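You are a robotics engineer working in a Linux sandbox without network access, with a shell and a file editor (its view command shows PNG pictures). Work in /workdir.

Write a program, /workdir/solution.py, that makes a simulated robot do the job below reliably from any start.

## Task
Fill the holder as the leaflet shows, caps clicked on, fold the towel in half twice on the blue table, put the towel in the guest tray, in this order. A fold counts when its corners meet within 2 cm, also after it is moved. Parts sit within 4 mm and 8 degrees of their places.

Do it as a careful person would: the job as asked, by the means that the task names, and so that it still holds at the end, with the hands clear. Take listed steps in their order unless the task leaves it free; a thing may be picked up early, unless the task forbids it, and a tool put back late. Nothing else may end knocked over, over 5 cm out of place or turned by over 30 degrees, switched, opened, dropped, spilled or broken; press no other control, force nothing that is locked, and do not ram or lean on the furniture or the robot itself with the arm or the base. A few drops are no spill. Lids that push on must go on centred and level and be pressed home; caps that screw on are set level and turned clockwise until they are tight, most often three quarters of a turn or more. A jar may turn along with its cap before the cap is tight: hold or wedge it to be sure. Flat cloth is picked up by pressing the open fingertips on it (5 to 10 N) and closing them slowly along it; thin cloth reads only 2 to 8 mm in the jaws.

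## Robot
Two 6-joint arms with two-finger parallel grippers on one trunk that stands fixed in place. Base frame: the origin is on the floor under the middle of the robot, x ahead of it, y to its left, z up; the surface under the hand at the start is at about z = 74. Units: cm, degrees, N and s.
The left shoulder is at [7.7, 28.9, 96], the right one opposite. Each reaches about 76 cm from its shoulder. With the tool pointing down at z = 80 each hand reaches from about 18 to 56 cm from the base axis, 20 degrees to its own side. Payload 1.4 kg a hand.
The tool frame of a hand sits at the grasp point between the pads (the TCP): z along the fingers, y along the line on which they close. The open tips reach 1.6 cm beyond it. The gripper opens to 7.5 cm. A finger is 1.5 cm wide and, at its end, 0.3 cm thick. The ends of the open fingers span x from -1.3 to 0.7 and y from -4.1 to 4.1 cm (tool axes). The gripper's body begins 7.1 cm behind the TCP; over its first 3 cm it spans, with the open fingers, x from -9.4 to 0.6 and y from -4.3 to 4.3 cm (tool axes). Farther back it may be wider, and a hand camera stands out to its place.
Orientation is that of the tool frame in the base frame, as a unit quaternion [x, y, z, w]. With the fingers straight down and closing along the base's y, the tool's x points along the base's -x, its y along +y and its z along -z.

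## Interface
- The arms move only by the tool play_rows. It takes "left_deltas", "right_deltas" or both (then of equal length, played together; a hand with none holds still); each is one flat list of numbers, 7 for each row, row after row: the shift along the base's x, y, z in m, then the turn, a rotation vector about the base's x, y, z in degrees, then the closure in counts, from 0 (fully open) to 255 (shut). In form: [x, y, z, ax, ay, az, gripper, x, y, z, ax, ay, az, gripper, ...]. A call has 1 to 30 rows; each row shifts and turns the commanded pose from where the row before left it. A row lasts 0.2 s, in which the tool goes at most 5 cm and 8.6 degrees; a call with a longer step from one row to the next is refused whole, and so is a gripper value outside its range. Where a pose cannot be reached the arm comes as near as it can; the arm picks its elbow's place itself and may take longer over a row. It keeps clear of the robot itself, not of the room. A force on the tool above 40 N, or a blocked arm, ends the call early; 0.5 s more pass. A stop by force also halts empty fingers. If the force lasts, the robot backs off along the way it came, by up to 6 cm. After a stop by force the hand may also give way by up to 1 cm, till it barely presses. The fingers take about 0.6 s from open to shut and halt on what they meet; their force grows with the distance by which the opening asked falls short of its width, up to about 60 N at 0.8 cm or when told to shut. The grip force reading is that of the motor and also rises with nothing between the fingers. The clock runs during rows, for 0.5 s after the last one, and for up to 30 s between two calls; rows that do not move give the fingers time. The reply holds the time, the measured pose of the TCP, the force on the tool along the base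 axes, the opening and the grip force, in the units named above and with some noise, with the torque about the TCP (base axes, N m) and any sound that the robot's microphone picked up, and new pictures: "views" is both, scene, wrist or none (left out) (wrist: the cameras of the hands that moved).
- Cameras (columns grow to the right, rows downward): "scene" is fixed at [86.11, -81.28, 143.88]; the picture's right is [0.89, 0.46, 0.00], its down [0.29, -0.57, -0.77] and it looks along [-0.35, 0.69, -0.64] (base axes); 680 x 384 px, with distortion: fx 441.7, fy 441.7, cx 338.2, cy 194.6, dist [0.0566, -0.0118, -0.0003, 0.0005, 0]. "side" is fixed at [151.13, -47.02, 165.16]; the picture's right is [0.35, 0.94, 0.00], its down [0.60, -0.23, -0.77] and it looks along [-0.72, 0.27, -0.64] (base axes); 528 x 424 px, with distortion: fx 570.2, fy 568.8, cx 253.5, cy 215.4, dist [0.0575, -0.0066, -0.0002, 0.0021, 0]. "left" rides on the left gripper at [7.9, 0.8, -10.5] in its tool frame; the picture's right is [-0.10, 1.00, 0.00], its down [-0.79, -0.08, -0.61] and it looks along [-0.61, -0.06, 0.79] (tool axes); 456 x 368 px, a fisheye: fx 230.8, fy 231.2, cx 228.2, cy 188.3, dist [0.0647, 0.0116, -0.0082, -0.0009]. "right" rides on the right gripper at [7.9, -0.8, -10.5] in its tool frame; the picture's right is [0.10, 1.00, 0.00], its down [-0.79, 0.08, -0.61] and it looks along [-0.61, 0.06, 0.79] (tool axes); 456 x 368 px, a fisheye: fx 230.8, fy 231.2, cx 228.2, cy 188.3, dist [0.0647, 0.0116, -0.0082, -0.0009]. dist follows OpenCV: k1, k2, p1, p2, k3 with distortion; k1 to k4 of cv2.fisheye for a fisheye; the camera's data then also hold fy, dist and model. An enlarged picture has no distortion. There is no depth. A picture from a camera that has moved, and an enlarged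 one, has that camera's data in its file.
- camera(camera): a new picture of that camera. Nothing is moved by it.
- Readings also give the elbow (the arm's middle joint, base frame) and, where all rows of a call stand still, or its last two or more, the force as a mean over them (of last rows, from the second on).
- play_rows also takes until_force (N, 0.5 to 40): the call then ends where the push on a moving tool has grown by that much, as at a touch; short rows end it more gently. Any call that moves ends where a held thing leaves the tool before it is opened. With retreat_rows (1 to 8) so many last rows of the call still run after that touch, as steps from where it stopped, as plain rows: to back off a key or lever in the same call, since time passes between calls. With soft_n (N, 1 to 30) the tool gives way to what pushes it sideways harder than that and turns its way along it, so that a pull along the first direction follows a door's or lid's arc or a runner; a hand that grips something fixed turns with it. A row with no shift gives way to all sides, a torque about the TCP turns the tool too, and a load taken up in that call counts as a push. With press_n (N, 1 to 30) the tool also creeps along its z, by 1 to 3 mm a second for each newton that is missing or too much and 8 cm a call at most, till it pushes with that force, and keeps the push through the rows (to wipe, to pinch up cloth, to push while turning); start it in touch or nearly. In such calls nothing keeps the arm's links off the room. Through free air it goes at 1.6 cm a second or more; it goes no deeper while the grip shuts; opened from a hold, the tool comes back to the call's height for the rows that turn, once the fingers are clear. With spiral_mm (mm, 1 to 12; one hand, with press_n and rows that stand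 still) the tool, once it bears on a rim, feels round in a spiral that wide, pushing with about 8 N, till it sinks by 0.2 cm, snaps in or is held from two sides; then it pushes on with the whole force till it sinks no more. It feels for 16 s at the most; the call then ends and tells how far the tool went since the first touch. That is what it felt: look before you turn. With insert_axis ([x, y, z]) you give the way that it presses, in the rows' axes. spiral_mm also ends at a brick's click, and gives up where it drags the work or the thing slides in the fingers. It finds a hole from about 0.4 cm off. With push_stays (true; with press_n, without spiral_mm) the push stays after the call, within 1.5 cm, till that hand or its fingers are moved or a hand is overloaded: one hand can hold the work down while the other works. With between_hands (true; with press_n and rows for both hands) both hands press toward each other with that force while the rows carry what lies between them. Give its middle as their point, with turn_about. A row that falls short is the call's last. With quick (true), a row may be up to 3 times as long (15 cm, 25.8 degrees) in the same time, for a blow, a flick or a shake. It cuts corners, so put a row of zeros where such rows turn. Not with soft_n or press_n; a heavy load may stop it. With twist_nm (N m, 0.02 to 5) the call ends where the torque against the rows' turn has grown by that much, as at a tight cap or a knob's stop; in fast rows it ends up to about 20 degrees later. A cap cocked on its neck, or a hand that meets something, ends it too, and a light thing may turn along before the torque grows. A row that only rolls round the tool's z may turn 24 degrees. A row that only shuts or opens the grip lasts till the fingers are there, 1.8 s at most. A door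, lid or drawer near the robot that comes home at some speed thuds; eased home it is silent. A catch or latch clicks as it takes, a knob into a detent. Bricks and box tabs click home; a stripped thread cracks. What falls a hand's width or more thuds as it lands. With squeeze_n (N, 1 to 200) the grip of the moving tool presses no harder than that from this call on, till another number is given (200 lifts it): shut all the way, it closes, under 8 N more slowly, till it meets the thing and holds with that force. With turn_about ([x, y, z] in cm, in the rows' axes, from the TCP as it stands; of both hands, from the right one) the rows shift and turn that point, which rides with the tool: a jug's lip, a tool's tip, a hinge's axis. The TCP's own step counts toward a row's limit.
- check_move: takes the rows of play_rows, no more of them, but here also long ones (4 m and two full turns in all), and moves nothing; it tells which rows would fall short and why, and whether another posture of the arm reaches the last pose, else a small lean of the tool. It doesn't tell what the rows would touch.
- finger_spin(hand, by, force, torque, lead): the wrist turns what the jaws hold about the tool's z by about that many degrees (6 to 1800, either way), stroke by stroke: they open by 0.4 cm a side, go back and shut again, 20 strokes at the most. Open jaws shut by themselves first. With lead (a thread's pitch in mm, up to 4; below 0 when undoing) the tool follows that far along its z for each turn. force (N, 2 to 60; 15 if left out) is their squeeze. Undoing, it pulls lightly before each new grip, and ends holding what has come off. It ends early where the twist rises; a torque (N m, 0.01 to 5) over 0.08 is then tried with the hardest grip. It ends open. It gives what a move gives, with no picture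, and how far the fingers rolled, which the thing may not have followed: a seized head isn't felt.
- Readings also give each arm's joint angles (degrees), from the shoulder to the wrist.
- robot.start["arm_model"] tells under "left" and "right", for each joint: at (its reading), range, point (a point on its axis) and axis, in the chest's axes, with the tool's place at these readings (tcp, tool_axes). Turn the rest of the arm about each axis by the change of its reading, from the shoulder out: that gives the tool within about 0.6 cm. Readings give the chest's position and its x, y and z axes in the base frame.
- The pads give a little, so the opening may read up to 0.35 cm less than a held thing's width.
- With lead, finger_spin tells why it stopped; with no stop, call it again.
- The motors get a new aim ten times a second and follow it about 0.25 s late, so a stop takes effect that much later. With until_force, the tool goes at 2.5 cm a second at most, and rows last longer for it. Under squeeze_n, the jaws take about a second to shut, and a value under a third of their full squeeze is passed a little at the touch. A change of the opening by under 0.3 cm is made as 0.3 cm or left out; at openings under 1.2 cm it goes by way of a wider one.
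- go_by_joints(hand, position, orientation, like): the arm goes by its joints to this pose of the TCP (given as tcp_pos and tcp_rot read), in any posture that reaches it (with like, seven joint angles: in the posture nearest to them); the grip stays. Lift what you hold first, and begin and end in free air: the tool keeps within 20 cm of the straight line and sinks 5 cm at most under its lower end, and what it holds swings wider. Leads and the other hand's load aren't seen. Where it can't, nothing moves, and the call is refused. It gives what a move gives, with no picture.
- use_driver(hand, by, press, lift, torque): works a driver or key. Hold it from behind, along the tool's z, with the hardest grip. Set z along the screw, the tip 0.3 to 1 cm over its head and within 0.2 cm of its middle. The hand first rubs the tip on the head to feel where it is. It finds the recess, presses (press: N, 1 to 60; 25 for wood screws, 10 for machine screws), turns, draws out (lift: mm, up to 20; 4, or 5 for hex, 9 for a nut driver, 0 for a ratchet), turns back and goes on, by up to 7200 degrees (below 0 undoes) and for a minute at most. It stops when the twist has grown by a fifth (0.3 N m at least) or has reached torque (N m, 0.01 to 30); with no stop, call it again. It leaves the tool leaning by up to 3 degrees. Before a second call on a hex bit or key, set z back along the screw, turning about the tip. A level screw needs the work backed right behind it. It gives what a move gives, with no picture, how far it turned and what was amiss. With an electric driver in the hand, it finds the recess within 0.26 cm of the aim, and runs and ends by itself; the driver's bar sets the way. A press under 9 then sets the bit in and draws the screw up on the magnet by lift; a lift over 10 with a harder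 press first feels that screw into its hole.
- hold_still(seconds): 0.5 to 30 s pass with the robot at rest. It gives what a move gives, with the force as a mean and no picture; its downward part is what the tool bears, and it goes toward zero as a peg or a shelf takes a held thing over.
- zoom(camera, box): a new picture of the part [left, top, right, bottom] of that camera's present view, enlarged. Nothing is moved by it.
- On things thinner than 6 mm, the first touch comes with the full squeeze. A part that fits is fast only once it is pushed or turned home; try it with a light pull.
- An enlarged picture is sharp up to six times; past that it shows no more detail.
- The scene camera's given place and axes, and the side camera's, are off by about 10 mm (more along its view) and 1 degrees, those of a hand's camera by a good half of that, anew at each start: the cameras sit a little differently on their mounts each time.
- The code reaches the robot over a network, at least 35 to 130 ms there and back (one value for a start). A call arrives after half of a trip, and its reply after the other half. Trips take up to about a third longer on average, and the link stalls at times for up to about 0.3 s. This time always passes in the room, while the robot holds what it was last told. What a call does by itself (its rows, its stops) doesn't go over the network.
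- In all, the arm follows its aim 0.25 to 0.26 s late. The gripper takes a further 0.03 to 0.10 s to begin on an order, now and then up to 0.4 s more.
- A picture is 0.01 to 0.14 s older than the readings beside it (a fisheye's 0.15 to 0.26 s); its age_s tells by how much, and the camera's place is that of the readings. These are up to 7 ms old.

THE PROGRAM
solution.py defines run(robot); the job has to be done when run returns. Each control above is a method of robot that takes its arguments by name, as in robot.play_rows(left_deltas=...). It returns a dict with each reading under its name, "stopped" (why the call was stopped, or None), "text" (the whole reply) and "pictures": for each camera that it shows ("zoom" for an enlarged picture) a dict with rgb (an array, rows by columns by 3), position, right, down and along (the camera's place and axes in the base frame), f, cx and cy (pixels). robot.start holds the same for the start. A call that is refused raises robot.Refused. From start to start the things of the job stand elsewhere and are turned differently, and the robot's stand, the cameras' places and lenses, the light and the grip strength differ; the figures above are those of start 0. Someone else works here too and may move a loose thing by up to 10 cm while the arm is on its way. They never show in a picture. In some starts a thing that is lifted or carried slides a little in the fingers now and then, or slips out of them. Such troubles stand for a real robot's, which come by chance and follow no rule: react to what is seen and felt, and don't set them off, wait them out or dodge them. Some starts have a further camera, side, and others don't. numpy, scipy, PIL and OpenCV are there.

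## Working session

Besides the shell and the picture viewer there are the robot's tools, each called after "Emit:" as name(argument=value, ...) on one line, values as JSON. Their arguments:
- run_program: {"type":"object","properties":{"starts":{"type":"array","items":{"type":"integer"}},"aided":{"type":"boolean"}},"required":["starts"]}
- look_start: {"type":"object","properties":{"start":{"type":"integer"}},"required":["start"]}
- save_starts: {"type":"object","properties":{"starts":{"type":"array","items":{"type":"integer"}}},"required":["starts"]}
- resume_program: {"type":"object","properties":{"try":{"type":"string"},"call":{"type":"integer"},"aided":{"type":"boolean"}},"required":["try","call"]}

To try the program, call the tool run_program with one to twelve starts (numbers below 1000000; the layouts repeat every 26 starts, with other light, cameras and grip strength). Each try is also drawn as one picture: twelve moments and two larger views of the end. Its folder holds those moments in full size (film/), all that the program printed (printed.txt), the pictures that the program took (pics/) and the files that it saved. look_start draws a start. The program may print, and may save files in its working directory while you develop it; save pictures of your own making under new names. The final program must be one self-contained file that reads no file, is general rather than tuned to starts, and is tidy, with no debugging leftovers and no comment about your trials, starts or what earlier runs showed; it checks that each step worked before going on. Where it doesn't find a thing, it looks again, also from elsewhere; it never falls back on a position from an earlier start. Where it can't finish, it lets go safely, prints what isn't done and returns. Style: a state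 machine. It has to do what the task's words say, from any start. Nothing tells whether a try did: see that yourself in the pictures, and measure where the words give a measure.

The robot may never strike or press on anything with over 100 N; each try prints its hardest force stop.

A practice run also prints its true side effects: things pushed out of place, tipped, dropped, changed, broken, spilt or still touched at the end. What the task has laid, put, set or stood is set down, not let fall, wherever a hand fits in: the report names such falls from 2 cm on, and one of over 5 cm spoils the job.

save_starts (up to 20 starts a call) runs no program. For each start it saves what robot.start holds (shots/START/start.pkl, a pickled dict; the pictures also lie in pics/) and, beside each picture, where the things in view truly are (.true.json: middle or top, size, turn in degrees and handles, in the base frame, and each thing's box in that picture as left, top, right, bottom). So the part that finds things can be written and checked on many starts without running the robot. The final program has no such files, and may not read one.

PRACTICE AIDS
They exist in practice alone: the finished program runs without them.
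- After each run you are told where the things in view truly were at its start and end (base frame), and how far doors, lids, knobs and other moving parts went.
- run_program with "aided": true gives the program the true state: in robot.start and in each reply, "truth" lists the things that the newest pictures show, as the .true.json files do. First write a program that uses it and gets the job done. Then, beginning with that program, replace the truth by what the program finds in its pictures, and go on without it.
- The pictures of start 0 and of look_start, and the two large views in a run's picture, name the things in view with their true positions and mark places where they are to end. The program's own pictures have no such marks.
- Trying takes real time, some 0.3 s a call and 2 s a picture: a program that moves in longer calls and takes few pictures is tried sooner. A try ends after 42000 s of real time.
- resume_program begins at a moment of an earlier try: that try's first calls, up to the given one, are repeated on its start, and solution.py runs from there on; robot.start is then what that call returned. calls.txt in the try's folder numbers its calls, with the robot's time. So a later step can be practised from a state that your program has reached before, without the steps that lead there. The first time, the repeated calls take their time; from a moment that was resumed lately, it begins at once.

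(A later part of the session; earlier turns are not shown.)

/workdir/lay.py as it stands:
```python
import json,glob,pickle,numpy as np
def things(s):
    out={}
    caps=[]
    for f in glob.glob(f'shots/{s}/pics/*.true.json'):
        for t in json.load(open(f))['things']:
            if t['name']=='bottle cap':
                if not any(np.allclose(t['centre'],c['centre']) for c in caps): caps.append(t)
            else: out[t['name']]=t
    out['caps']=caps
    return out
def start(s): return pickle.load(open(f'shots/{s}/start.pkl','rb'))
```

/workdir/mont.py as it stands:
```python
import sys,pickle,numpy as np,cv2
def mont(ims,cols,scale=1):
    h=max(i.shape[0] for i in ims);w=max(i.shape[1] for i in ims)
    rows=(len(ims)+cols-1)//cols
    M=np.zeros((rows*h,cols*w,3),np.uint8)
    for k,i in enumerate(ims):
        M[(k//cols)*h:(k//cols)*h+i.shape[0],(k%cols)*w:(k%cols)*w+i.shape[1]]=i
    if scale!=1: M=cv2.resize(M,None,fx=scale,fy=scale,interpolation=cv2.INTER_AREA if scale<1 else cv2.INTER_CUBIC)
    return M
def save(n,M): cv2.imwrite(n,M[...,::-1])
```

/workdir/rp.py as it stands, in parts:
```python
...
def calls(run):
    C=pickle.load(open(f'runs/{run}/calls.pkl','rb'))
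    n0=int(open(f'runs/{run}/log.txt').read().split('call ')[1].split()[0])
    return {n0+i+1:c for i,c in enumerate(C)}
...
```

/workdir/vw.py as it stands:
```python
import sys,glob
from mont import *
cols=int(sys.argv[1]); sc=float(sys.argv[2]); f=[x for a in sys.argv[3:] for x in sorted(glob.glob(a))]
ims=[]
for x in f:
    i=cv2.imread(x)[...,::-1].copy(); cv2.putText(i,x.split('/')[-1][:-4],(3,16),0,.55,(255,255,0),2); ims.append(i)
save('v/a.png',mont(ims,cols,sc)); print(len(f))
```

```bash
cd /workdir; ./lg 052 170 | head -90; python vw.py 5 0.8 'runs/052_start29/[ot][0-9]*'
```

```text
== choose call 243 real 379
== inspect call 243 real 379
== view_towel call 249 real 386
  ## view area 271 views 2 -> fold_lengthwise [[43.2, -5.2, 74.3], [42.9, -18.6, 74.3], [44.2, -28.0, 74.3], [49.9, -3.6, 74.3]] open 0.27 d03,12 6.9 9.5 01,23 13.4 25.1 
  ## tips [('c0:7.2', 0.57, 0.35), ('c2:0.6', 0.62, 0.3), ('c2:9.3', 0.42, 0.41), ('c3:9.8', 0.46, 0.34), ('c3:0.5', 0.58, 0.3), ('c0:3.5', 0.74, 0.29)]
== fold_lengthwise call 253 real 408
== spread_out call 253 real 408
== shake_out call 253 real 408
257 t424 shake_out>pinch>line 4  r [41.01 -5.66 79.6 ] F[-0.6 -0.7  0. ] gap 3.48/0.1 
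258 t426 shake_out>pinch>line 5  r [41.06 -5.52 77.35] F[0.  0.5 0.7] gap 3.48/0.1 
259 t427 pinch>nip_cloth>grip 3 {'squeeze_n': 200, 'press_n': 6, 'insert_axis': [0, 0, -1]} r [41.11 -5.48 76.88] F[ 0.2 -1.1  1.6] gap 3.48/0.1 
260 t431 shake_out>pinch>nip_cloth 7 P6 r [41.51 -5.53 76.42] F[ 0.1 -0.5  5.8] gap 0.78/0.2 
261 t436 shake_out>pinch>nip_cloth 2  r [41.63 -5.5  76.35] F[-1.3 -1.7  5.3] gap 0.0/14.5 
   TROUBLE the fingers have missed the towel
== recover call 261 real 462
== view_towel call 262 real 466
  ## view area 290 views 2 -> fold_lengthwise [[42.8, -4.9, 74.3], [42.9, -18.6, 74.3], [44.2, -28.0, 74.3], [49.9, -3.6, 74.3]] open 0.27 d03,12 7.2 9.5 01,23 13.7 25.1 
  ## tips [('c0:7.4', 0.52, 0.36), ('c2:0.2', 0.75, 0.28), ('c2:7.5', 0.61, 0.39), ('c3:9.4', 0.6, 0.37), ('c3:0.5', 0.51, 0.3), ('c0:3.7', 0.69, 0.29)]
== fold_lengthwise call 267 real 472
== spread_out call 267 real 472
== shake_out call 267 real 472
271 t453 shake_out>pinch>line 4  r [ 46.47 -26.14  79.2 ] F[0.4 0.3 0.3] gap 3.48/0.0 
272 t454 shake_out>pinch>line 5  r [ 46.48 -26.26  77.06] F[-0.3  0.7  0.8] gap 3.48/0.2 
273 t456 pinch>nip_cloth>grip 3 {'squeeze_n': 200, 'press_n': 6, 'insert_axis': [0, 0, -1]} r [ 46.56 -26.23  76.34] F[-0.7  0.5  1.5] gap 3.48/0.4 
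274 t459 shake_out>pinch>nip_cloth 7 P6 r [ 46.86 -25.99  76.13] F[-1.8  1.1  6.9] gap 0.69/7.4 
275 t465 shake_out>pinch>nip_cloth 2  r [ 46.86 -25.97  76.15] F[-1.7  0.6  5.8] gap 0.66/7.6 
      pinch ## right c2:2.9 gap 0.66
276 t469 shake_out>sweep>sweep 17  r [ 42.95 -25.92 121.86] F[ 0.3  0.2 -0.5] gap 0.36/60.0 
279 t476 shake_out>sweep>sweep 30  r [43.65 22.23 77.98] F[-1.5 -2.9  1.6] gap 0.36/60.7 
281 t478 shake_out>shake_out>release 6  r [43.17 22.56 77.63] F[0.2 0.1 0.5] gap 2.97/0.4 
  ## released [[47.3, -11.8, 74.6], [52.4, 4.2, 74.3], [49.6, 29.1, 75.8], [50.9, -8.0, 74.3]] open 0.45 d03,12 5.2 25.1 01,23 16.8 37.1 02,13 41.0 12.3
      release 
== view_towel call 282 real 556
  ## view area 457 views 2 -> fold_lengthwise [[47.3, -11.8, 74.6], [52.4, 4.2, 74.3], [49.6, 29.1, 75.7], [50.9, -8.0, 74.3]] open 0.45 d03,12 5.2 25.1 01,23 16.8 37.1 0
  ## tips [('c0:10.6', 0.72, 0.34), ('c0:0.5', 0.54, 0.35), ('c3:0.1', 0.81, 0.35), ('c1:0.2', 0.81, 0.36), ('c2:1.0', 0.72, 0.2)]
== fold_lengthwise call 289 real 568
== spread_out call 289 real 568
292 t503 spread_out>pinch>line 4  l [48.54 27.56 78.75] F[ 1.7 -0.4  0. ] gap 3.48/0.1 
293 t505 spread_out>pinch>line 5  l [48.56 27.59 76.55] F[-0.4 -0.1 -0.1] gap 3.48/0.1 
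294 t506 pinch>nip_cloth>grip 3 {'squeeze_n': 200, 'press_n': 6, 'insert_axis': [0, 0, -1]} l [48.63 27.61 76.21] F[-1.8 -0.9  3.9] gap 3.48/0.0 
295 t508 spread_out>pinch>nip_cloth 7 P6 l [48.83 27.26 76.12] F[0.4 1.2 6.1] gap 1.02/7.2 
296 t510 spread_out>pinch>nip_cloth 2  l [48.95 27.39 76.12] F[-0.6  0.   5.4] gap 0.36/60.6 
      pinch ## left c2:1.3 gap 0.36
299 t515 spread_out>pinch>line 4  r [48.32 -6.11 79.34] F[-0.2  0.3 -0.2] gap 3.45/0.1 
300 t517 spread_out>pinch>line 5  r [48.18 -6.1  77.28] F[1.3 0.3 0.7] gap 3.45/0.0 
301 t518 pinch>nip_cloth>grip 3 {'squeeze_n': 200, 'press_n': 6, 'insert_axis': [0, 0, -1]} r [48.15 -6.05 76.48] F[-0.2  0.5  0.9] gap 3.45/0.0 
302 t521 spread_out>pinch>nip_cloth 7 P6 r [48.54 -5.41 76.13] F[-0.6 -0.1  5.9] gap 0.75/0.9 
303 t522 spread_out>pinch>nip_cloth 2  r [48.58 -5.35 76.14] F[0.  0.6 4.7] gap 0.36/53.2 
      pinch ## right c3:2.1 gap 0.36
304 t527 spread_out>sweep>sweep 20  l [ 25.41  14.83 103.8 ] F[ 0.8 -0.7 -0.3] gap 0.36/59.6 r [ 25.89 -17.9  103.72] F[-0.3  2.6  0.6] gap 0.36/52.6 
306 t528 spread_out>stretch>widen 2  l [ 25.52  15.1  103.99] F[ 0.6 -3.7  0.1] gap 0.36/60.2 r [ 25.96 -18.3  103.72] F[ 0.   2.6 -0.2] gap 0.36/52.2 
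307 t529 spread_out>stretch>widen 2  l [ 25.7   15.29 104.1 ] F[ 0.1 -4.2  0.9] gap 0.36/60.1 r [ 26.07 -18.6  103.76] F[0.3 4.4 0.4] gap 0.36/52.6 
      stretch ## 34.3 z [ 81.7 100.  102.5 102.2]
308 t530 spread_out>sweep>sweep 1  l [ 25.39  14.76 105.27] F[-0.7 -0.8 -0.6] gap 0.36/60.2 r [ 25.92 -18.14 105.08] F[-0.2  0.6 -1.1] gap 0.36/52.4 
310 t535 spread_out>sweep>sweep 22  l [53.81 15.6  76.51] F[-0.5 -1.1  1.1] gap 0.36/60.0 r [ 53.69 -17.94  76.13] F[-1.7  1.8  1.8] gap 0.36/52.1 
312 t537 spread_out>spread_out>release 6  l [53.9  16.27 76.28] F[-0.7 -0.3  1.9] gap 3.06/0.3 r [ 53.91 -18.48  76.04] F[-1.6  0.6  2.5] gap 2.97/0.1 
  ## released [[35.7, -23.0, 74.3], [58.5, -6.3, 74.3], [54.6, 18.2, 74.7], [56.6, -20.0, 74.3]] open 0.62 d03,12 21.1 24.8 01,23 28.3 38.3 02,13 45.3 13.8
      release 
== view_towel call 314 real 696
  ## view area 635 views 2 -> fold_lengthwise [[35.7, -23.0, 74.3], [58.5, -6.3, 74.3], [54.6, 18.2, 74.7], [56.6, -20.0, 74.3]] open 0.62 d03,12 21.1 24.8 01,23 28.3 38.
  ## tips [('c0:0.2', 0.94, 0.32), ('c3:0.4', 0.85, 0.35), ('c1:0.4', 0.65, 0.37), ('c2:0.3', 0.7, 0.23), ('c0:12.4', 0.66, 0.42)]
== fold_lengthwise call 320 real 700
== spread_out call 320 real 700
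323 t550 spread_out>pinch>line 4  l [54.33 15.92 79.35] F[-1.6  0.2  0.8] gap 3.48/0.1 
324 t552 spread_out>pinch>line 5  l [54.32 15.91 77.11] F[-1.   0.   0.1] gap 3.48/0.1 
325 t553 pinch>nip_cloth>grip 3 {'squeeze_n': 200, 'press_n': 6, 'insert_axis': [0, 0, -1]} l [54.3  15.94 76.42] F[-1.4 -0.8  1.4] gap 3.48/0.2 
326 t556 spread_out>pinch>nip_cloth 7 P6 l [54.65 15.86 76.13] F[-0.6 -0.4  5.7] gap 0.72/0.3 
327 t557 spread_out>pinch>nip_cloth 2  l [54.7  15.86 76.14] F[-0.8 -0.7  4.5] gap 0.3/51.8 
      pinch ## left c2:1.1 gap 0.3
330 t560 spread_out>pinch>line 4  r [ 54.17 -17.71  79.57] F[ 0.9 -0.3  0.2] gap 3.51/0.0 
331 t562 spread_out>pinch>line 5  r [ 54.16 -17.86  77.18] F[ 1.9 -0.4 -1.1] gap 3.51/0.1 
332 t563 pinch>nip_cloth>grip 3 {'squeeze_n': 200, 'press_n': 6, 'insert_axis': [0, 0, -1]} r [ 54.05 -17.86  76.41] F[ 0.3  0.3 -0.1] gap 3.51/0.1 
333 t565 spread_out>pinch>nip_cloth 7 P6 r [ 54.65 -17.69  76.02] F[-0.8  0.8  4.2] gap 0.72/0.4 
334 t566 spread_out>pinch>nip_cloth 2  r [ 54.71 -17.63  76.01] F[-1.3 -0.6  5.1] gap 0.33/52.2 
      pinch ## right c3:3.3 gap 0.33
335 t571 spread_out>sweep>sweep 21  l [ 25.2   15.18 103.26] F[-0.4 -0.2  0.4] gap 0.3/51.9 r [ 25.73 -17.91 103.63] F[0.5 0.9 0.3] gap 0.33/53.2 
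337 t572 spread_out>stretch>widen 2  l [ 25.06  15.64 103.36] F[ 0.5 -1.   0. ] gap 0.3/51.6 r [ 25.73 -18.48 103.76] F[-0.2  1.2 -0.6] gap 0.33/52.7 
338 t573 spread_out>stretch>widen 2  l [ 25.12  16.06 103.38] F[ 0.5 -1.7 -0.3] gap 0.3/51.5 r [ 25.84 -18.98 103.81] F[-0.2  1.8  0.4] gap 0.33/52.6 
339 t574 spread_out>stretch>widen 2  l [ 25.22  16.36 103.55] F[ 1.8 -3.6  0. ] gap 0.3/51.3 r [ 25.74 -19.28 103.89] F[-0.8  2.7  0.1] gap 0.33/52.4 
      stretch ## 36.1 z [ 83.6  96.9 100.5 100.6]
340 t575 spread_out>sweep>sweep 1  l [ 25.12  15.86 103.55] F[ 1.3 -0.1 -0.4] gap 0.3/52.1 r [ 25.71 -18.82 103.94] F[-0.7 -0.2 -1.3] gap 0.33/52.2 
342 t580 spread_out>sweep>sweep 22  l [53.85 16.59 76.24] F[-2.2 -0.6  1.5] gap 0.3/51.5 r [ 53.82 -18.9   76.51] F[-0.9  0.4  0.6] gap 0.33/52.8 
344 t602 spread_out>spread_out>release 6  l [53.95 16.95 76.15] F[-0.5 -1.   2.6] gap 2.97/0.1 r [ 53.87 -19.42  76.29] F[-0.2  0.   0.9] gap 3.03/0.1 
  ## released [[34.9, -23.6, 74.3], [52.8, -4.6, 74.2], [51.1, 17.8, 74.3], [57.7, -18.5, 74.3]] open 0.6 d03,12 23.4 22.5 01,23 26.1 36.9 02,13 44.5 14.7
      release 
== view_towel call 346 real 850
  ## view area 613 views 2 -> fold_lengthwise [[34.9, -23.6, 74.3], [52.8, -4.6, 74.2], [51.1, 17.8, 74.3], [57.7, -18.5, 74.3]] open 0.6 d03,12 23.4 22.5 01,23 26.1 36.9
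  ## tips [('c0:0.1', 0.9, 0.31), ('c3:0.6', 0.72, 0.32), ('c2:0.3', 0.84, 0.28)]
== fold_lengthwise call 352 real 854
== spread_out call 352 real 854
22
```

View /workdir/v/a.png

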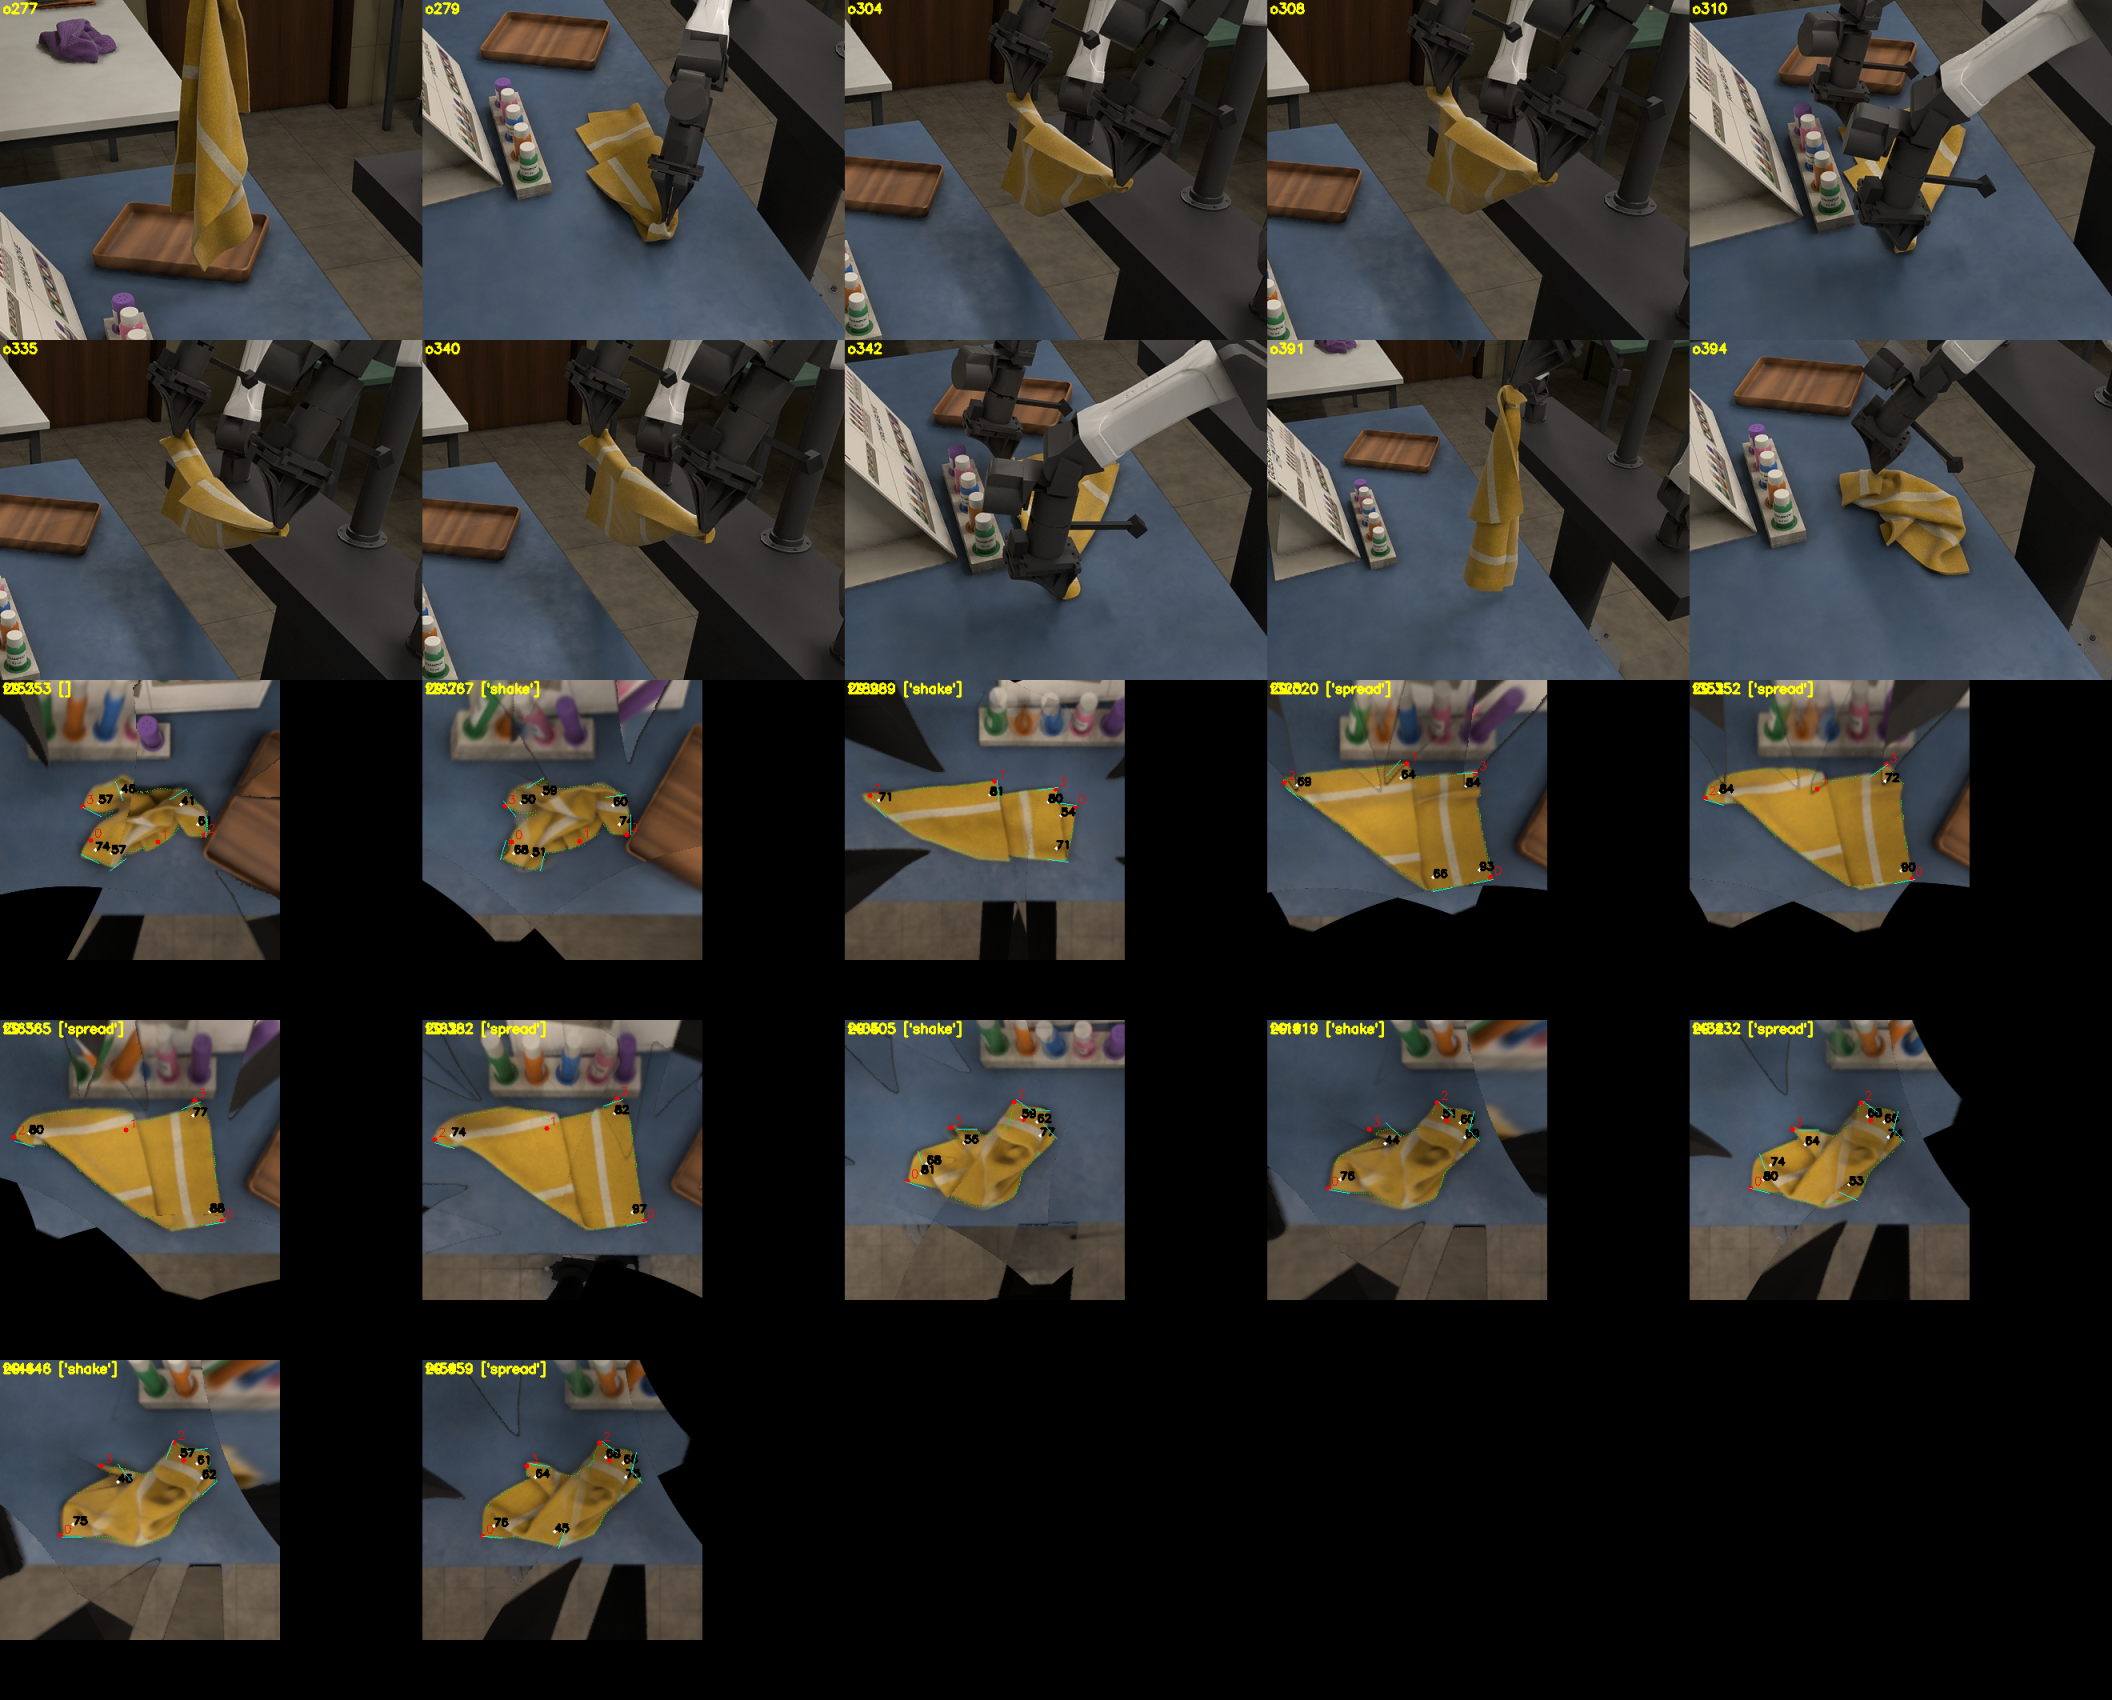

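```bash
cd /workdir && ./lg 052 150 | sed -n '91,200p' | grep -v "^== \(fold_l\|recover\|view_t\)\|line 4\|## view\|release $" | sed "s/{'squeeze.*-1\]}//; s/[a-z_]*>pinch>//"
```

```text
356 t616 line 5  l [52.12 15.13 77.  ] F[0.3 0.4 0.8] gap 3.51/0.0 
357 t617 pinch>nip_cloth>grip 3  l [52.18 15.11 76.52] F[-1.   1.   2.6] gap 3.51/0.1 
358 t621 nip_cloth 7 P6 l [52.53 14.65 76.33] F[-1.5  0.2  5.9] gap 0.84/0.1 
359 t626 nip_cloth 2  l [52.63 14.56 76.31] F[-1.2  0.3  6.3] gap 0.0/6.2 
   TROUBLE the fingers have missed the towel
  ## tips [('c0:0.4', 0.88, 0.33), ('c3:0.3', 0.78, 0.29), ('c2:0.3', 0.81, 0.29)]
== spread_out call 365 real 889
369 t637 line 5  l [52.29 15.39 77.13] F[-1.7 -0.4  0.7] gap 3.51/0.0 
370 t638 pinch>nip_cloth>grip 3  l [52.46 15.5  76.62] F[-0.4  0.9  1.1] gap 3.51/0.1 
371 t641 nip_cloth 7 P6 l [52.84 15.17 76.27] F[-0.4  0.7  4.6] gap 0.81/0.1 
372 t647 nip_cloth 2  l [53.05 15.11 76.3 ] F[ 0.1 -0.2  2.8] gap 0.0/9.6 
   TROUBLE the fingers have missed the towel
  ## tips [('c0:0.1', 0.97, 0.32), ('c3:0.2', 0.83, 0.29), ('c2:0.7', 0.75, 0.26)]
== spread_out call 382 real 924
== shake_out call 382 real 924
387 t667 line 5  l [51.78 15.97 76.91] F[-1.4 -0.3 -0.1] gap 3.48/0.7 
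388 t668 pinch>nip_cloth>grip 3  l [51.85 16.05 76.56] F[-1.2 -0.2  2.1] gap 3.48/0.4 
389 t671 nip_cloth 7 P6 l [52.01 15.53 76.35] F[-2.3  0.5  7.1] gap 0.66/3.5 
390 t677 nip_cloth 2  l [52.07 15.63 76.39] F[-1.1  0.5  6.1] gap 0.3/14.1 
      pinch ## left c2:3.3 gap 0.3
391 t681 shake_out>sweep>sweep 17  l [ 42.28  23.42 121.56] F[ 0.4  0.4 -0.5] gap 0.3/13.2 
393 t685 shake_out>sweep>sweep 30  l [42.87 -2.23 97.74] F[ 0.7 -0.4 -0.1] gap 0.09/0.2 stopped in row 17 (left hand): the held thing left the tool; t
   TROUBLE the hands stopped: stopped in row 17 (left hand): the held thing left the tool; the commanded pose is now the measured one
394 t687 put_cloth_down>sweep>sweep 9  l [43.05 -2.56 79.37] F[0.2 0.3 0.3] gap 0.09/0.1 
396 t689 recover>put_cloth_down>release 6  l [42.98 -2.58 79.25] F[-0.2 -0.8  0.3] gap 3.54/0.0 
  ## released [[36.8, 22.8, 74.6], [49.2, -0.4, 74.5], [52.7, 1.5, 74.3], [47.6, 14.1, 75.6]] open 0.34 d03,12 13.9 4.0 01,23 26.3 13.6 02,13 26.6 14.
  ## tips [('c1:7.2', 0.77, 0.35), ('c1:5.0', 0.63, 0.33), ('c2:0.6', 0.59, 0.3), ('c3:1.7', 0.57, 0.35), ('c0:5.9', 0.68, 0.4), ('c0:0.3', 0.81, 0.31
== spread_out call 405 real 1009
== shake_out call 405 real 1009
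410 t717 line 5  r [38.1  20.23 77.63] F[ 0.5 -0.2  0.4] gap 3.51/0.1 
411 t718 pinch>nip_cloth>grip 3  r [38.17 20.3  77.01] F[ 0.4 -0.4  1.9] gap 3.51/0.1 
412 t720 nip_cloth 7 P6 r [38.59 20.74 76.78] F[-1.2 -1.7  3.6] gap 0.87/0.2 
413 t721 nip_cloth 2  r [38.72 20.89 76.82] F[-0.2 -0.8  3.4] gap 0.0/46.5 
   TROUBLE the fingers have missed the towel
  ## tips [('c1:7.6', 0.7, 0.35), ('c1:4.9', 0.6, 0.36), ('c2:0.4', 0.52, 0.32), ('c3:2.2', 0.45, 0.38), ('c0:0.3', 0.77, 0.3)]
== spread_out call 419 real 1035
423 t738 line 5  l [37.22 20.68 76.61] F[-1.2 -0.6  0.9] gap 3.51/0.0 
424 t740 pinch>nip_cloth>grip 3  l [37.29 20.64 76.31] F[-1.6  0.1  5. ] gap 3.51/0.2 
425 t744 nip_cloth 7 P6 l [37.67 20.16 76.2 ] F[-0.4  0.3  5.7] gap 0.75/0.0 
426 t745 nip_cloth 2  l [37.75 20.14 76.03] F[-0.8 -0.5  7.1] gap 0.0/46.0 
   TROUBLE the fingers have missed the towel
  ## tips [('c1:15.2', 0.53, 0.41), ('c1:7.4', 0.74, 0.37), ('c1:5.1', 0.66, 0.33), ('c2:0.2', 0.69, 0.3), ('c3:1.6', 0.64, 0.38), ('c0:6.9', 0.75, 0.
== spread_out call 432 real 1069
== shake_out call 432 real 1069
437 t760 line 5  r [36.71 21.26 77.88] F[0.7 0.  0. ] gap 3.51/0.1 
438 t762 pinch>nip_cloth>grip 3  r [36.84 21.3  77.2 ] F[ 0.9  1.7 -0.6] gap 3.51/0.0 
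439 t764 nip_cloth 7 P6 r [37.38 22.16 76.75] F[-0.5 -1.8  4.4] gap 0.78/0.3 
440 t770 nip_cloth 2  r [37.49 22.24 76.75] F[-2.  -2.1  3.5] gap 0.0/15.5 
   TROUBLE the fingers have missed the towel
  ## tips [('c1:7.6', 0.62, 0.35), ('c1:5.0', 0.61, 0.36), ('c2:0.3', 0.57, 0.31), ('c3:2.5', 0.47, 0.36), ('c0:0.6', 0.75, 0.32)]
== spread_out call 446 real 1112
450 t788 line 5  l [36.22 21.55 76.85] F[-0.2  0.1  1. ] gap 3.48/0.1 
451 t789 pinch>nip_cloth>grip 3  l [36.23 21.48 76.39] F[-0.7  0.2  4.6] gap 3.48/0.0 
452 t792 nip_cloth 7 P6 l [36.6  20.97 76.3 ] F[-1.3 -2.   7.2] gap 0.96/0.2 
453 t793 nip_cloth 2  l [36.83 20.77 76.34] F[-1.  -0.1  7. ] gap 0.0/46.2 
   TROUBLE the fingers have missed the towel
  ## tips [('c1:7.4', 0.75, 0.35), ('c1:5.2', 0.67, 0.33), ('c2:0.3', 0.69, 0.31), ('c3:0.3', 0.65, 0.3), ('c0:0.2', 0.76, 0.31), ('c0:14.7', 0.46, 0.
== spread_out call 459 real 1143
463 t805 line 5  l [35.94 22.65 76.63] F[0.5 0.2 0.5] gap 3.51/0.0 
464 t806 pinch>nip_cloth>grip 3  l [35.98 22.62 76.23] F[-2.2  0.2  5. ] gap 3.51/0.1 
465 t810 nip_cloth 7 P6 l [36.39 22.22 76.04] F[ 0.1 -0.4  5.7] gap 0.75/0.1 
466 t816 nip_cloth 2  l [36.44 22.23 76.02] F[-1.5  0.1  6.6] gap 0.0/16.7 
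   TROUBLE the fingers have missed the towel
```

```bash
cd /workdir && python - <<'E'
from rp import *
C=calls('052_start29')
for n in (260,261,275,303,390,413):
    k=C[n][1]; print(n,{a:(np.reshape(b,(-1,7))[:,6].round(1).tolist() if 'deltas' in a else b) for a,b in k.items()}); print([l for l in C[n][2]['text'].split('\n') if not any(w in l for w in('tcp_','wrist_force','torque','joint','elbow','chest','truth'))][:12].__repr__()[:600])
E
grep -n "def pinch" -A32 xh.py | head -70; grep -n "def edge_pinch" -A25 xh.py
```

```text
260 {'right_deltas': [149.1, 162.2, 175.3, 188.5, 201.6, 214.7, 227.8], 'press_n': 6, 'insert_axis': [0, 0, -1]}
['time_s: 430.6', 'left_mean force: [0.21, 0.34, 0.19]', 'left_finger_gap: 7.47', 'left_finger_force: 0.1', 'right_mean force: [-0.98, -1.05, 5.38]', 'right_finger_gap: 0.78', 'right_finger_force: 0.2']
261 {'right_deltas': [255.0, 255.0]}
['time_s: 436.4', 'left_mean force: [0.3, 0.12, 0.1]', 'left_finger_gap: 7.47', 'left_finger_force: 0.0', 'right_mean force: [-0.54, -0.43, 4.74]', 'right_finger_gap: 0.0', 'right_finger_force: 14.5']
275 {'right_deltas': [255.0, 255.0]}
['time_s: 464.8', 'left_mean force: [0.01, -0.1, -0.25]', 'left_finger_gap: 7.47', 'left_finger_force: 0.1', 'right_mean force: [-0.97, 0.4, 5.46]', 'right_finger_gap: 0.66', 'right_finger_force: 7.6']
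303 {'right_deltas': [255.0, 255.0]}
['time_s: 522.4', 'left_mean force: [-1.02, -0.59, 5.34]', 'left_finger_gap: 0.36', 'left_finger_force: 60.3', 'right_mean force: [-1.23, -0.11, 4.83]', 'right_finger_gap: 0.36', 'right_finger_force: 53.2']
390 {'left_deltas': [255.0, 255.0]}
['time_s: 676.9', 'left_mean force: [-1.44, -0.08, 6.1]', 'left_finger_gap: 0.3', 'left_finger_force: 14.1', 'right_mean force: [0.24, -0.3, 0.22]', 'right_finger_gap: 7.5', 'right_finger_force: 0.0']
413 {'right_deltas': [255.0, 255.0]}
['time_s: 721.1', 'left_mean force: [0.04, -0.14, 0.07]', 'left_finger_gap: 7.5', 'left_finger_force: 0.0', 'right_mean force: [-0.12, -0.85, 3.58]', 'right_finger_gap: 0.0', 'right_finger_force: 46.5']
133:def pinch_at(arm,p,h,t,op,press,z=75.2,drift=(0,0,0),rows=10):
134-    pose=nip_pose(at_height(p,z),h,t)
135-    arm.travel(arm.lifted(pose,op),op); arm.approach(raised(pose,1.5)); arm.line(raised(pose,-0.1),0.7)
136-    P=dict(press_n=press,insert_axis=[0,0,-1]); arm.grip(op,3,squeeze_n=200,**P)
137-    arm.link.play({arm:np.c_[np.tile(np.r_[np.array(drift)/100/rows,0,0,0],(rows,1)),np.linspace(arm.closure,255,rows+1)[1:]]},**P)
138-    arm.link.play({arm:np.c_[np.zeros((2,6)),[255,255]]}); L('   gap',arm.gap,'nip',nip_of(arm.pose)-p)
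139-def tipped(p,h,t,lean,side,op):
140-    """inner face of the fingertip on `side` (+1: left of heading) at p; that finger is lower by lean"""
141-    return shift(p)@turn(2,h)@turn(0,-side*lean)@shift([0,-side*op/2,0])@nip_pose(np.zeros(3),0,t)
142-def edge_pinch(job,arm,edge,out,h,t,op,leans,press,clear=1.2,rows=10,see=False):
143-    side=np.sign(level(h+90)@out); p=at_height(edge+clear*out,74.0)
144-    P=lambda k:tipped(p-out*(op-0.8)*k,h,t,leans[0]+(leans[1]-leans[0])*k,side,op-(op-0.8)*k)
145-    if arm.pose[2,3]>81: arm.travel(arm.lifted(P(0),op),op)
146-    else: arm.line(raised(P(0),3),opening=op)
147-    arm.approach(raised(P(0),1.5)); arm.line(P(0),0.7)
148-    F=dict(press_n=press,insert_axis=[0,0,-1]); arm.grip(op,3,squeeze_n=200,**F)
149-    if see: zoomtip(job,arm,'set')
150-    R=arm.rows(np.array([P(k) for k in np.linspace(0,1,rows+1)])); R[:,2]=0; R[:,6]=np.linspace(arm.closure,255*(1-0.8/7.5),rows+1)[1:]
151-    arm.link.play({arm:R},**F); arm.link.play({arm:np.c_[np.zeros((2,6)),[255,255]]}); L('   gap',arm.gap,'nip',nip_of(arm.pose)-edge)
152-    if see: zoomtip(job,arm,'shut')
153-    return side
154-def fold2(job,arm,op=5,leans=(14,22),press=6,mid=6.5,lean2=5,tilts=(15,35)):
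155-    a,b,e,n=strip(); o=a.copy(); h=azimuth(n)
156-    side=edge_pinch(job,arm,b+mid*n,e,h,tilts[0],op,leans,press)
157-    a,_,_,_=strip(); p=nip_of(arm.pose); hem=op-1.2; q=at_height(a+hem*e+mid*n,76.6); R=norm((p-q)[:2])/2
158-    t=np.linspace(0,np.pi,11)[1:]; pts=p+np.outer((1-np.cos(t))/2,q-p)+np.outer(np.sin(t),UP)*0.8*R
159-    sweep({arm:np.array([tipped(x,h,tl,ln,side,0) for x,tl,ln in zip(pts,np.linspace(*tilts,10),np.linspace(leans[1],lean2,10))])},2.5)
160-    arm.grip(3,5); arm.line(raised(arm.pose,4),1); arm.rise(); rel('folded',e,n,o)
161-    return e,n
162-def rel4(tag,e,n): rel(tag,e,n,TC().mean(0))
163-def tilt_for(arm,p,h,lean,side,op=0,want=10):
164-    ts=np.arange(-20,66,5.); s=arm.reach(np.array([tipped(p,h,t,lean,side,op) for t in ts]))[1]
165-    t=ts[np.argmin(abs(ts-want)/20+12/np.clip(s,0.1,20))]; return t
142:def edge_pinch(job,arm,edge,out,h,t,op,leans,press,clear=1.2,rows=10,see=False):
143-    side=np.sign(level(h+90)@out); p=at_height(edge+clear*out,74.0)
144-    P=lambda k:tipped(p-out*(op-0.8)*k,h,t,leans[0]+(leans[1]-leans[0])*k,side,op-(op-0.8)*k)
145-    if arm.pose[2,3]>81: arm.travel(arm.lifted(P(0),op),op)
146-    else: arm.line(raised(P(0),3),opening=op)
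147-    arm.approach(raised(P(0),1.5)); arm.line(P(0),0.7)
148-    F=dict(press_n=press,insert_axis=[0,0,-1]); arm.grip(op,3,squeeze_n=200,**F)
149-    if see: zoomtip(job,arm,'set')
150-    R=arm.rows(np.array([P(k) for k in np.linspace(0,1,rows+1)])); R[:,2]=0; R[:,6]=np.linspace(arm.closure,255*(1-0.8/7.5),rows+1)[1:]
151-    arm.link.play({arm:R},**F); arm.link.play({arm:np.c_[np.zeros((2,6)),[255,255]]}); L('   gap',arm.gap,'nip',nip_of(arm.pose)-edge)
152-    if see: zoomtip(job,arm,'shut')
153-    return side
154-def fold2(job,arm,op=5,leans=(14,22),press=6,mid=6.5,lean2=5,tilts=(15,35)):
155-    a,b,e,n=strip(); o=a.copy(); h=azimuth(n)
156-    side=edge_pinch(job,arm,b+mid*n,e,h,tilts[0],op,leans,press)
157-    a,_,_,_=strip(); p=nip_of(arm.pose); hem=op-1.2; q=at_height(a+hem*e+mid*n,76.6); R=norm((p-q)[:2])/2
158-    t=np.linspace(0,np.pi,11)[1:]; pts=p+np.outer((1-np.cos(t))/2,q-p)+np.outer(np.sin(t),UP)*0.8*R
159-    sweep({arm:np.array([tipped(x,h,tl,ln,side,0) for x,tl,ln in zip(pts,np.linspace(*tilts,10),np.linspace(leans[1],lean2,10))])},2.5)
160-    arm.grip(3,5); arm.line(raised(arm.pose,4),1); arm.rise(); rel('folded',e,n,o)
161-    return e,n
162-def rel4(tag,e,n): rel(tag,e,n,TC().mean(0))
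163-def tilt_for(arm,p,h,lean,side,op=0,want=10):
164-    ts=np.arange(-20,66,5.); s=arm.reach(np.array([tipped(p,h,t,lean,side,op) for t in ts]))[1]
165-    t=ts[np.argmin(abs(ts-want)/20+12/np.clip(s,0.1,20))]; return t
166-def auto(arm,p,h,lean,side,want=10): return tipped(p,h,tilt_for(arm,p,h,lean,side,0,want),lean,side,0)
167-def errs(tag,e,n):
```

```bash
cd /workdir && python - <<'E'
import pickle,glob,numpy as np
for f in sorted(glob.glob('runs/0[2-5]*/calls.pkl')):
    if int(f[5:8])<26: continue
    try: C=pickle.load(open(f,'rb'))
    except Exception as e: continue
    out=[]
    for i,(c,k,r) in enumerate(C):
        if c!='play_rows' or i<2: continue
        for h in('left','right'):
            d=k.get(h+'_deltas')
            if d and len(d)==14 and d[6]==255 and not any(d[:6]) and 'press_n' in C[i-1][1]:
                p=C[i-1][2]; pd=C[i-1][1][h+'_deltas']
                out.append('%s[%d rows to %d: %.1fs %.2f/%.0f] %.1fs %.2f/%.0f'%(h[0],len(pd)//7,pd[-1],p['time_s']-C[i-2][2].get('time_s',0),p[h+'_finger_gap'],p[h+'_finger_force'],r['time_s']-p['time_s'],r[h+'_finger_gap'],r[h+'_finger_force']))
    if out: print(f[5:8],' | '.join(out[:6] if f[5:8]!='052' else out))
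E
```

```text
028 l[8 rows to 255: 3.6s 0.39/60] 1.0s 0.39/60 | l[8 rows to 255: 12.4s 0.24/28] 0.9s 0.24/28
029 l[8 rows to 255: 3.4s 0.54/5] 1.0s 0.39/54 | r[8 rows to 255: 8.6s 0.30/60] 1.0s 0.30/60
030 r[8 rows to 255: 2.8s 0.39/41] 1.0s 0.39/41 | l[8 rows to 255: 3.6s 0.42/60] 1.0s 0.42/60
031 r[8 rows to 255: 3.6s 0.36/59] 0.9s 0.36/60
032 r[8 rows to 255: 4.4s 0.39/60] 0.9s 0.39/59
033 r[8 rows to 255: 8.6s 0.81/27] 0.9s 0.81/28
034 r[8 rows to 255: 3.8s 0.69/50] 0.9s 0.69/50
040 l[8 rows to 255: 3.6s 0.75/51] 0.9s 0.75/50
042 l[10 rows to 255: 2.6s 0.87/38] 1.0s 0.87/38
043 l[10 rows to 255: 2.6s 0.75/57] 1.0s 0.75/58
044 l[10 rows to 227: 610.4s 0.75/14] 5.8s 0.63/31
045 l[10 rows to 227: 2.6s 0.75/14] 5.8s 0.63/31
046 l[10 rows to 227: 2.7s 0.75/13] 5.8s 0.66/22 | r[10 rows to 227: 647.5s 1.14/40] 0.9s 1.14/40
047 l[10 rows to 227: 2.6s 0.81/9] 5.8s 0.81/9 | r[10 rows to 227: 652.1s 1.08/34] 1.0s 0.96/60
048 l[10 rows to 227: 2.6s 0.75/14] 5.8s 0.63/31 | r[10 rows to 227: 655.1s 1.14/37] 1.0s 1.14/36
049 l[10 rows to 227: 2.6s 0.75/14] 5.8s 0.66/22 | r[10 rows to 227: 645.1s 1.17/35] 1.5s 1.08/56
050 l[8 rows to 255: 2.2s 0.42/42] 1.0s 0.42/42 | r[8 rows to 255: 2.2s 0.36/60] 1.0s 0.36/60 | l[8 rows to 255: 2.2s 0.36/47] 1.0s 0.36/47 | r[8 rows to 255: 2.7s 0.75/52] 1.0s 0.75/53 | l[8 rows to 255: 2.2s 0.36/57] 1.0s 0.36/56 | r[8 rows to 255: 2.4s 0.42/8] 1.0s 0.42/8
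051 l[10 rows to 227: 523.6s 0.75/2] 1.2s 0.27/45 | r[10 rows to 227: 534.3s 0.87/0] 5.8s 0.27/9
052 r[7 rows to 227: 3.5s 0.78/0] 5.8s 0.00/14 | r[7 rows to 227: 3.3s 0.69/7] 5.8s 0.66/8 | l[7 rows to 227: 2.5s 1.02/7] 1.6s 0.36/61 | r[7 rows to 227: 3.3s 0.75/1] 1.0s 0.36/53 | l[7 rows to 227: 2.9s 0.72/0] 1.0s 0.30/52 | r[7 rows to 227: 2.5s 0.72/0] 1.2s 0.33/52 | l[7 rows to 227: 3.4s 0.84/0] 5.8s 0.00/6 | l[7 rows to 227: 2.5s 0.81/0] 5.8s 0.00/10 | l[7 rows to 227: 2.8s 0.66/4] 5.8s 0.30/14 | r[7 rows to 227: 2.0s 0.87/0] 1.2s 0.00/46 | l[7 rows to 227: 3.9s 0.75/0] 1.2s 0.00/46 | r[7 rows to 227: 3.0s 0.78/0] 5.8s 0.00/16 | l[7 rows to 227: 3.2s 0.96/0] 1.2s 0.00/46 | l[7 rows to 227: 4.2s 0.75/0] 5.8s 0.00/17
```

```bash
cd /workdir && cat > solution.py <<'E'
import numpy as np
def run(robot):
    T=[0]
    def play(cl,**k):
        r=robot.play_rows(right_deltas=[float(x) for x in np.c_[np.zeros((len(cl),6)),cl].ravel()],**k); dt=r['time_s']-T[0]; T[0]=r['time_s']
        return '%.1fs %.2f/%.0f'%(dt,r['right_finger_gap'],r['right_finger_force'])
    c=lambda o:255*(1-o/7.5)
    for sq in (None,200,58):
        for name,stop in (('A',0.8),('B',1.4),('C',0),('D',1.0)):
            out=[]
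            for i in range(6):
                play([c(3.5)],**({'squeeze_n':sq} if sq else {}))
                a=play(np.linspace(c(3.5),c(stop),8)[1:]); out.append((a+' > ' if name=='C' else '')+play([255,255]))
            print(sq,name,' | '.join(out))
E
```

```text
(no output)
```

Emit:
run_program(starts=[29], aided=true)

```text
start 29: the program ran to its end; ended at 315 s after 216 calls; force stops 0; side effects: none; picture: runs/053_start29/film.png
truly, at the start (base frame, cm): mini shampoo bottle middle [51.7, 18.0, 77.6], turned 176.0 degrees; mini hair oil bottle middle [76.4, 18.5, 77.6], turned 27.0 degrees; mini body wash bottle middle [32.2, 11.8, 77.6], turned 161.0 degrees; mini lotion bottle middle [62.8, 14.0, 77.6], turned -108.0 degrees; talc shaker middle [52.3, 7.5, 77.3], turned 70.0 degrees; bottle cap middle [45.7, 26.6, 74.8], turned -64.0 degrees; bottle cap middle [54.1, 23.5, 74.8], turned 90.0 degrees; bottle cap middle [52.6, 38.8, 74.8], turned -158.0 degrees; bottle cap middle [46.7, 10.9, 74.8], turned 67.0 degrees; towel middle [46.9, -14.5, 76.3], its own corners [[43.2, -5.2, 74.3], [43.0, -18.4, 74.3], [44.2, -27.9, 74.3], [49.9, -3.7, 74.3]], 26% lying open; blue table top [64.0, -7.0, 74.0], turned -90.0 degrees; tray top [48.1, -42.3, 74.5], turned -119.0 degrees; guest tray middle [48.1, -42.3, 75.4], turned -119.0 degrees; bottle holder middle [62.5, -7.0, 75.2], turned -90.0 degrees
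truly, at the end (base frame, cm): mini shampoo bottle middle [51.7, 18.0, 77.6], turned 176.0 degrees; mini hair oil bottle middle [76.4, 18.5, 77.6], turned 27.0 degrees; mini body wash bottle middle [32.2, 11.8, 77.6], turned 161.0 degrees; mini lotion bottle middle [62.8, 14.0, 77.6], turned -108.0 degrees; talc shaker middle [52.3, 7.5, 77.3], turned 70.0 degrees; bottle cap middle [45.7, 26.6, 74.8], turned -64.0 degrees; bottle cap middle [54.1, 23.5, 74.8], turned 90.0 degrees; bottle cap middle [52.6, 38.8, 74.8], turned -158.0 degrees; bottle cap middle [46.7, 10.9, 74.8], turned 67.0 degrees; towel middle [46.9, -14.5, 76.3], its own corners [[43.2, -5.2, 74.3], [43.0, -18.4, 74.3], [44.2, -27.9, 74.3], [49.9, -3.7, 74.3]], 26% lying open; blue table top [64.0, -7.0, 74.0], turned -90.0 degrees; tray top [48.1, -42.3, 74.5], turned -119.0 degrees; guest tray middle [48.1, -42.3, 75.4], turned -119.0 degrees; bottle holder middle [62.5, -7.0, 75.2], turned -90.0 degrees
None A 1.1s 0.00/45 | 1.0s 0.00/43 | 1.0s 0.00/43 | 1.2s 0.00/46 | 1.1s 0.00/46 | 1.2s 0.00/46
None B 1.1s 0.00/43 | 1.2s 0.00/46 | 1.2s 0.00/45 | 1.2s 0.00/46 | 1.2s 0.00/46 | 1.2s 0.00/46
None C 3.1s 0.00/46 > 0.9s 0.00/46 | 2.6s 0.00/47 > 1.0s 0.00/46 | 2.9s 0.00/46 > 1.0s 0.00/46 | 2.8s 0.00/45 > 0.9s 0.00/44 | 2.6s 0.00/46 > 1.0s 0.00/46 | 3.0s 0.00/46 > 0.9s 0.00/46
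None D 1.2s 0.00/45 | 1.2s 0.00/46 | 1.2s 0.00/46 | 1.2s 0.00/45 | 1.2s 0.00/46 | 1.2s 0.00/46
200 A 1.1s 0.00/46 | 1.2s 0.00/45 | 1.0s 0.00/46 | 1.1s 0.00/43 | 1.2s 0.00/46 | 1.2s 0.00/46
200 B 1.2s 0.00/45 | 1.2s 0.00/44 | 1.4s 0.00/46 | 1.2s 0.00/46 | 1.2s 0.00/46 | 1.2s 0.00/46
200 C 3.0s 0.00/46 > 1.0s 0.00/46 | 2.9s 0.00/46 > 1.0s 0.00/46 | 2.8s 0.00/46 > 1.0s 0.00/46 | 2.8s 0.00/46 > 1.0s 0.00/46 | 2.9s 0.00/46 > 1.0s 0.00/46 | 2.9s 0.00/45 > 1.0s 0.00/46
200 D 1.1s 0.00/46 | 1.2s 0.00/46 | 1.0s 0.00/46 | 1.1s 0.00/46 | 1.2s 0.00/46 | 1.0s 0.00/46
58 A 1.1s 0.00/46 | 1.2s 0.00/46 | 1.0s 0.00/45 | 1.2s 0.00/46 | 1.2s 0.00/44 | 1.4s 0.00/46
58 B 1.1s 0.00/46 | 1.2s 0.00/46 | 1.2s 0.00/46 | 1.1s 0.00/46 | 1.2s 0.00/43 | 1.2s 0.00/43
58 C 2.8s 0.00/46 > 0.9s 0.00/46 | 3.0s 0.00/46 > 1.0s 0.00/46 | 3.2s 0.00/46 > 1.0s 0.00/46 | 2.8s 0.00/46 > 0.9s 0.00/46 | 3.0s 0.00/46 > 1.0s 0.00/46 | 3.0s 0.00/46 > 1.0s 0.00/46
58 D 1.1s 0.00/46 | 1.2s 0.00/46 | 1.2s 0.00/42 | 1.4s 0.00/46 | 1.1s 0.00/46 | 1.2s 0.00/46
```

```bash
cd /workdir && cat > solution.py <<'E'
import numpy as np
def run(robot):
    T=[0]; R=[robot.start]
    def play(cl,d=(0,0,0),**k):
        r=robot.play_rows(left_deltas=[float(x) for x in np.c_[np.tile(np.array(d)/100/len(cl),(len(cl),1)),np.zeros((len(cl),3)),cl].ravel()],**k); dt=r['time_s']-T[0]; T[0]=r['time_s']; R[0]=r
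        return '%.1fs %.2f/%.0f z%.2f F%.0f'%(dt,r['left_finger_gap'],r['left_finger_force'],r['left_tcp_pos'][2],r['left_wrist_force'][2])
    c=lambda o:255*(1-o/7.5); P=dict(press_n=6,insert_axis=[0,0,-1])
    play([c(3.5)]*12,np.array([36,32,94])-R[0]['left_tcp_pos']); play([c(3.5)]*12,np.array([36,32,78])-R[0]['left_tcp_pos'])
    for sq in (None,200):
        for name,stop,up in (('A',0.8,0),('B',1.4,0),('L',0.8,0.4)):
            out=[]
            for i in range(6):
                play([c(3.5)]*3,np.array([36,32,77.5])-R[0]['left_tcp_pos'],**({'squeeze_n':sq} if sq else {}))
                play([c(3.5)]*10,**P)
                a=play(np.linspace(c(3.5),c(stop),8)[1:],**P); out.append(a[-10:]+' > '+play([255,255],(0,0,up)))
            print(sq,name,' | '.join(out))
E
```

```text
(no output)
```

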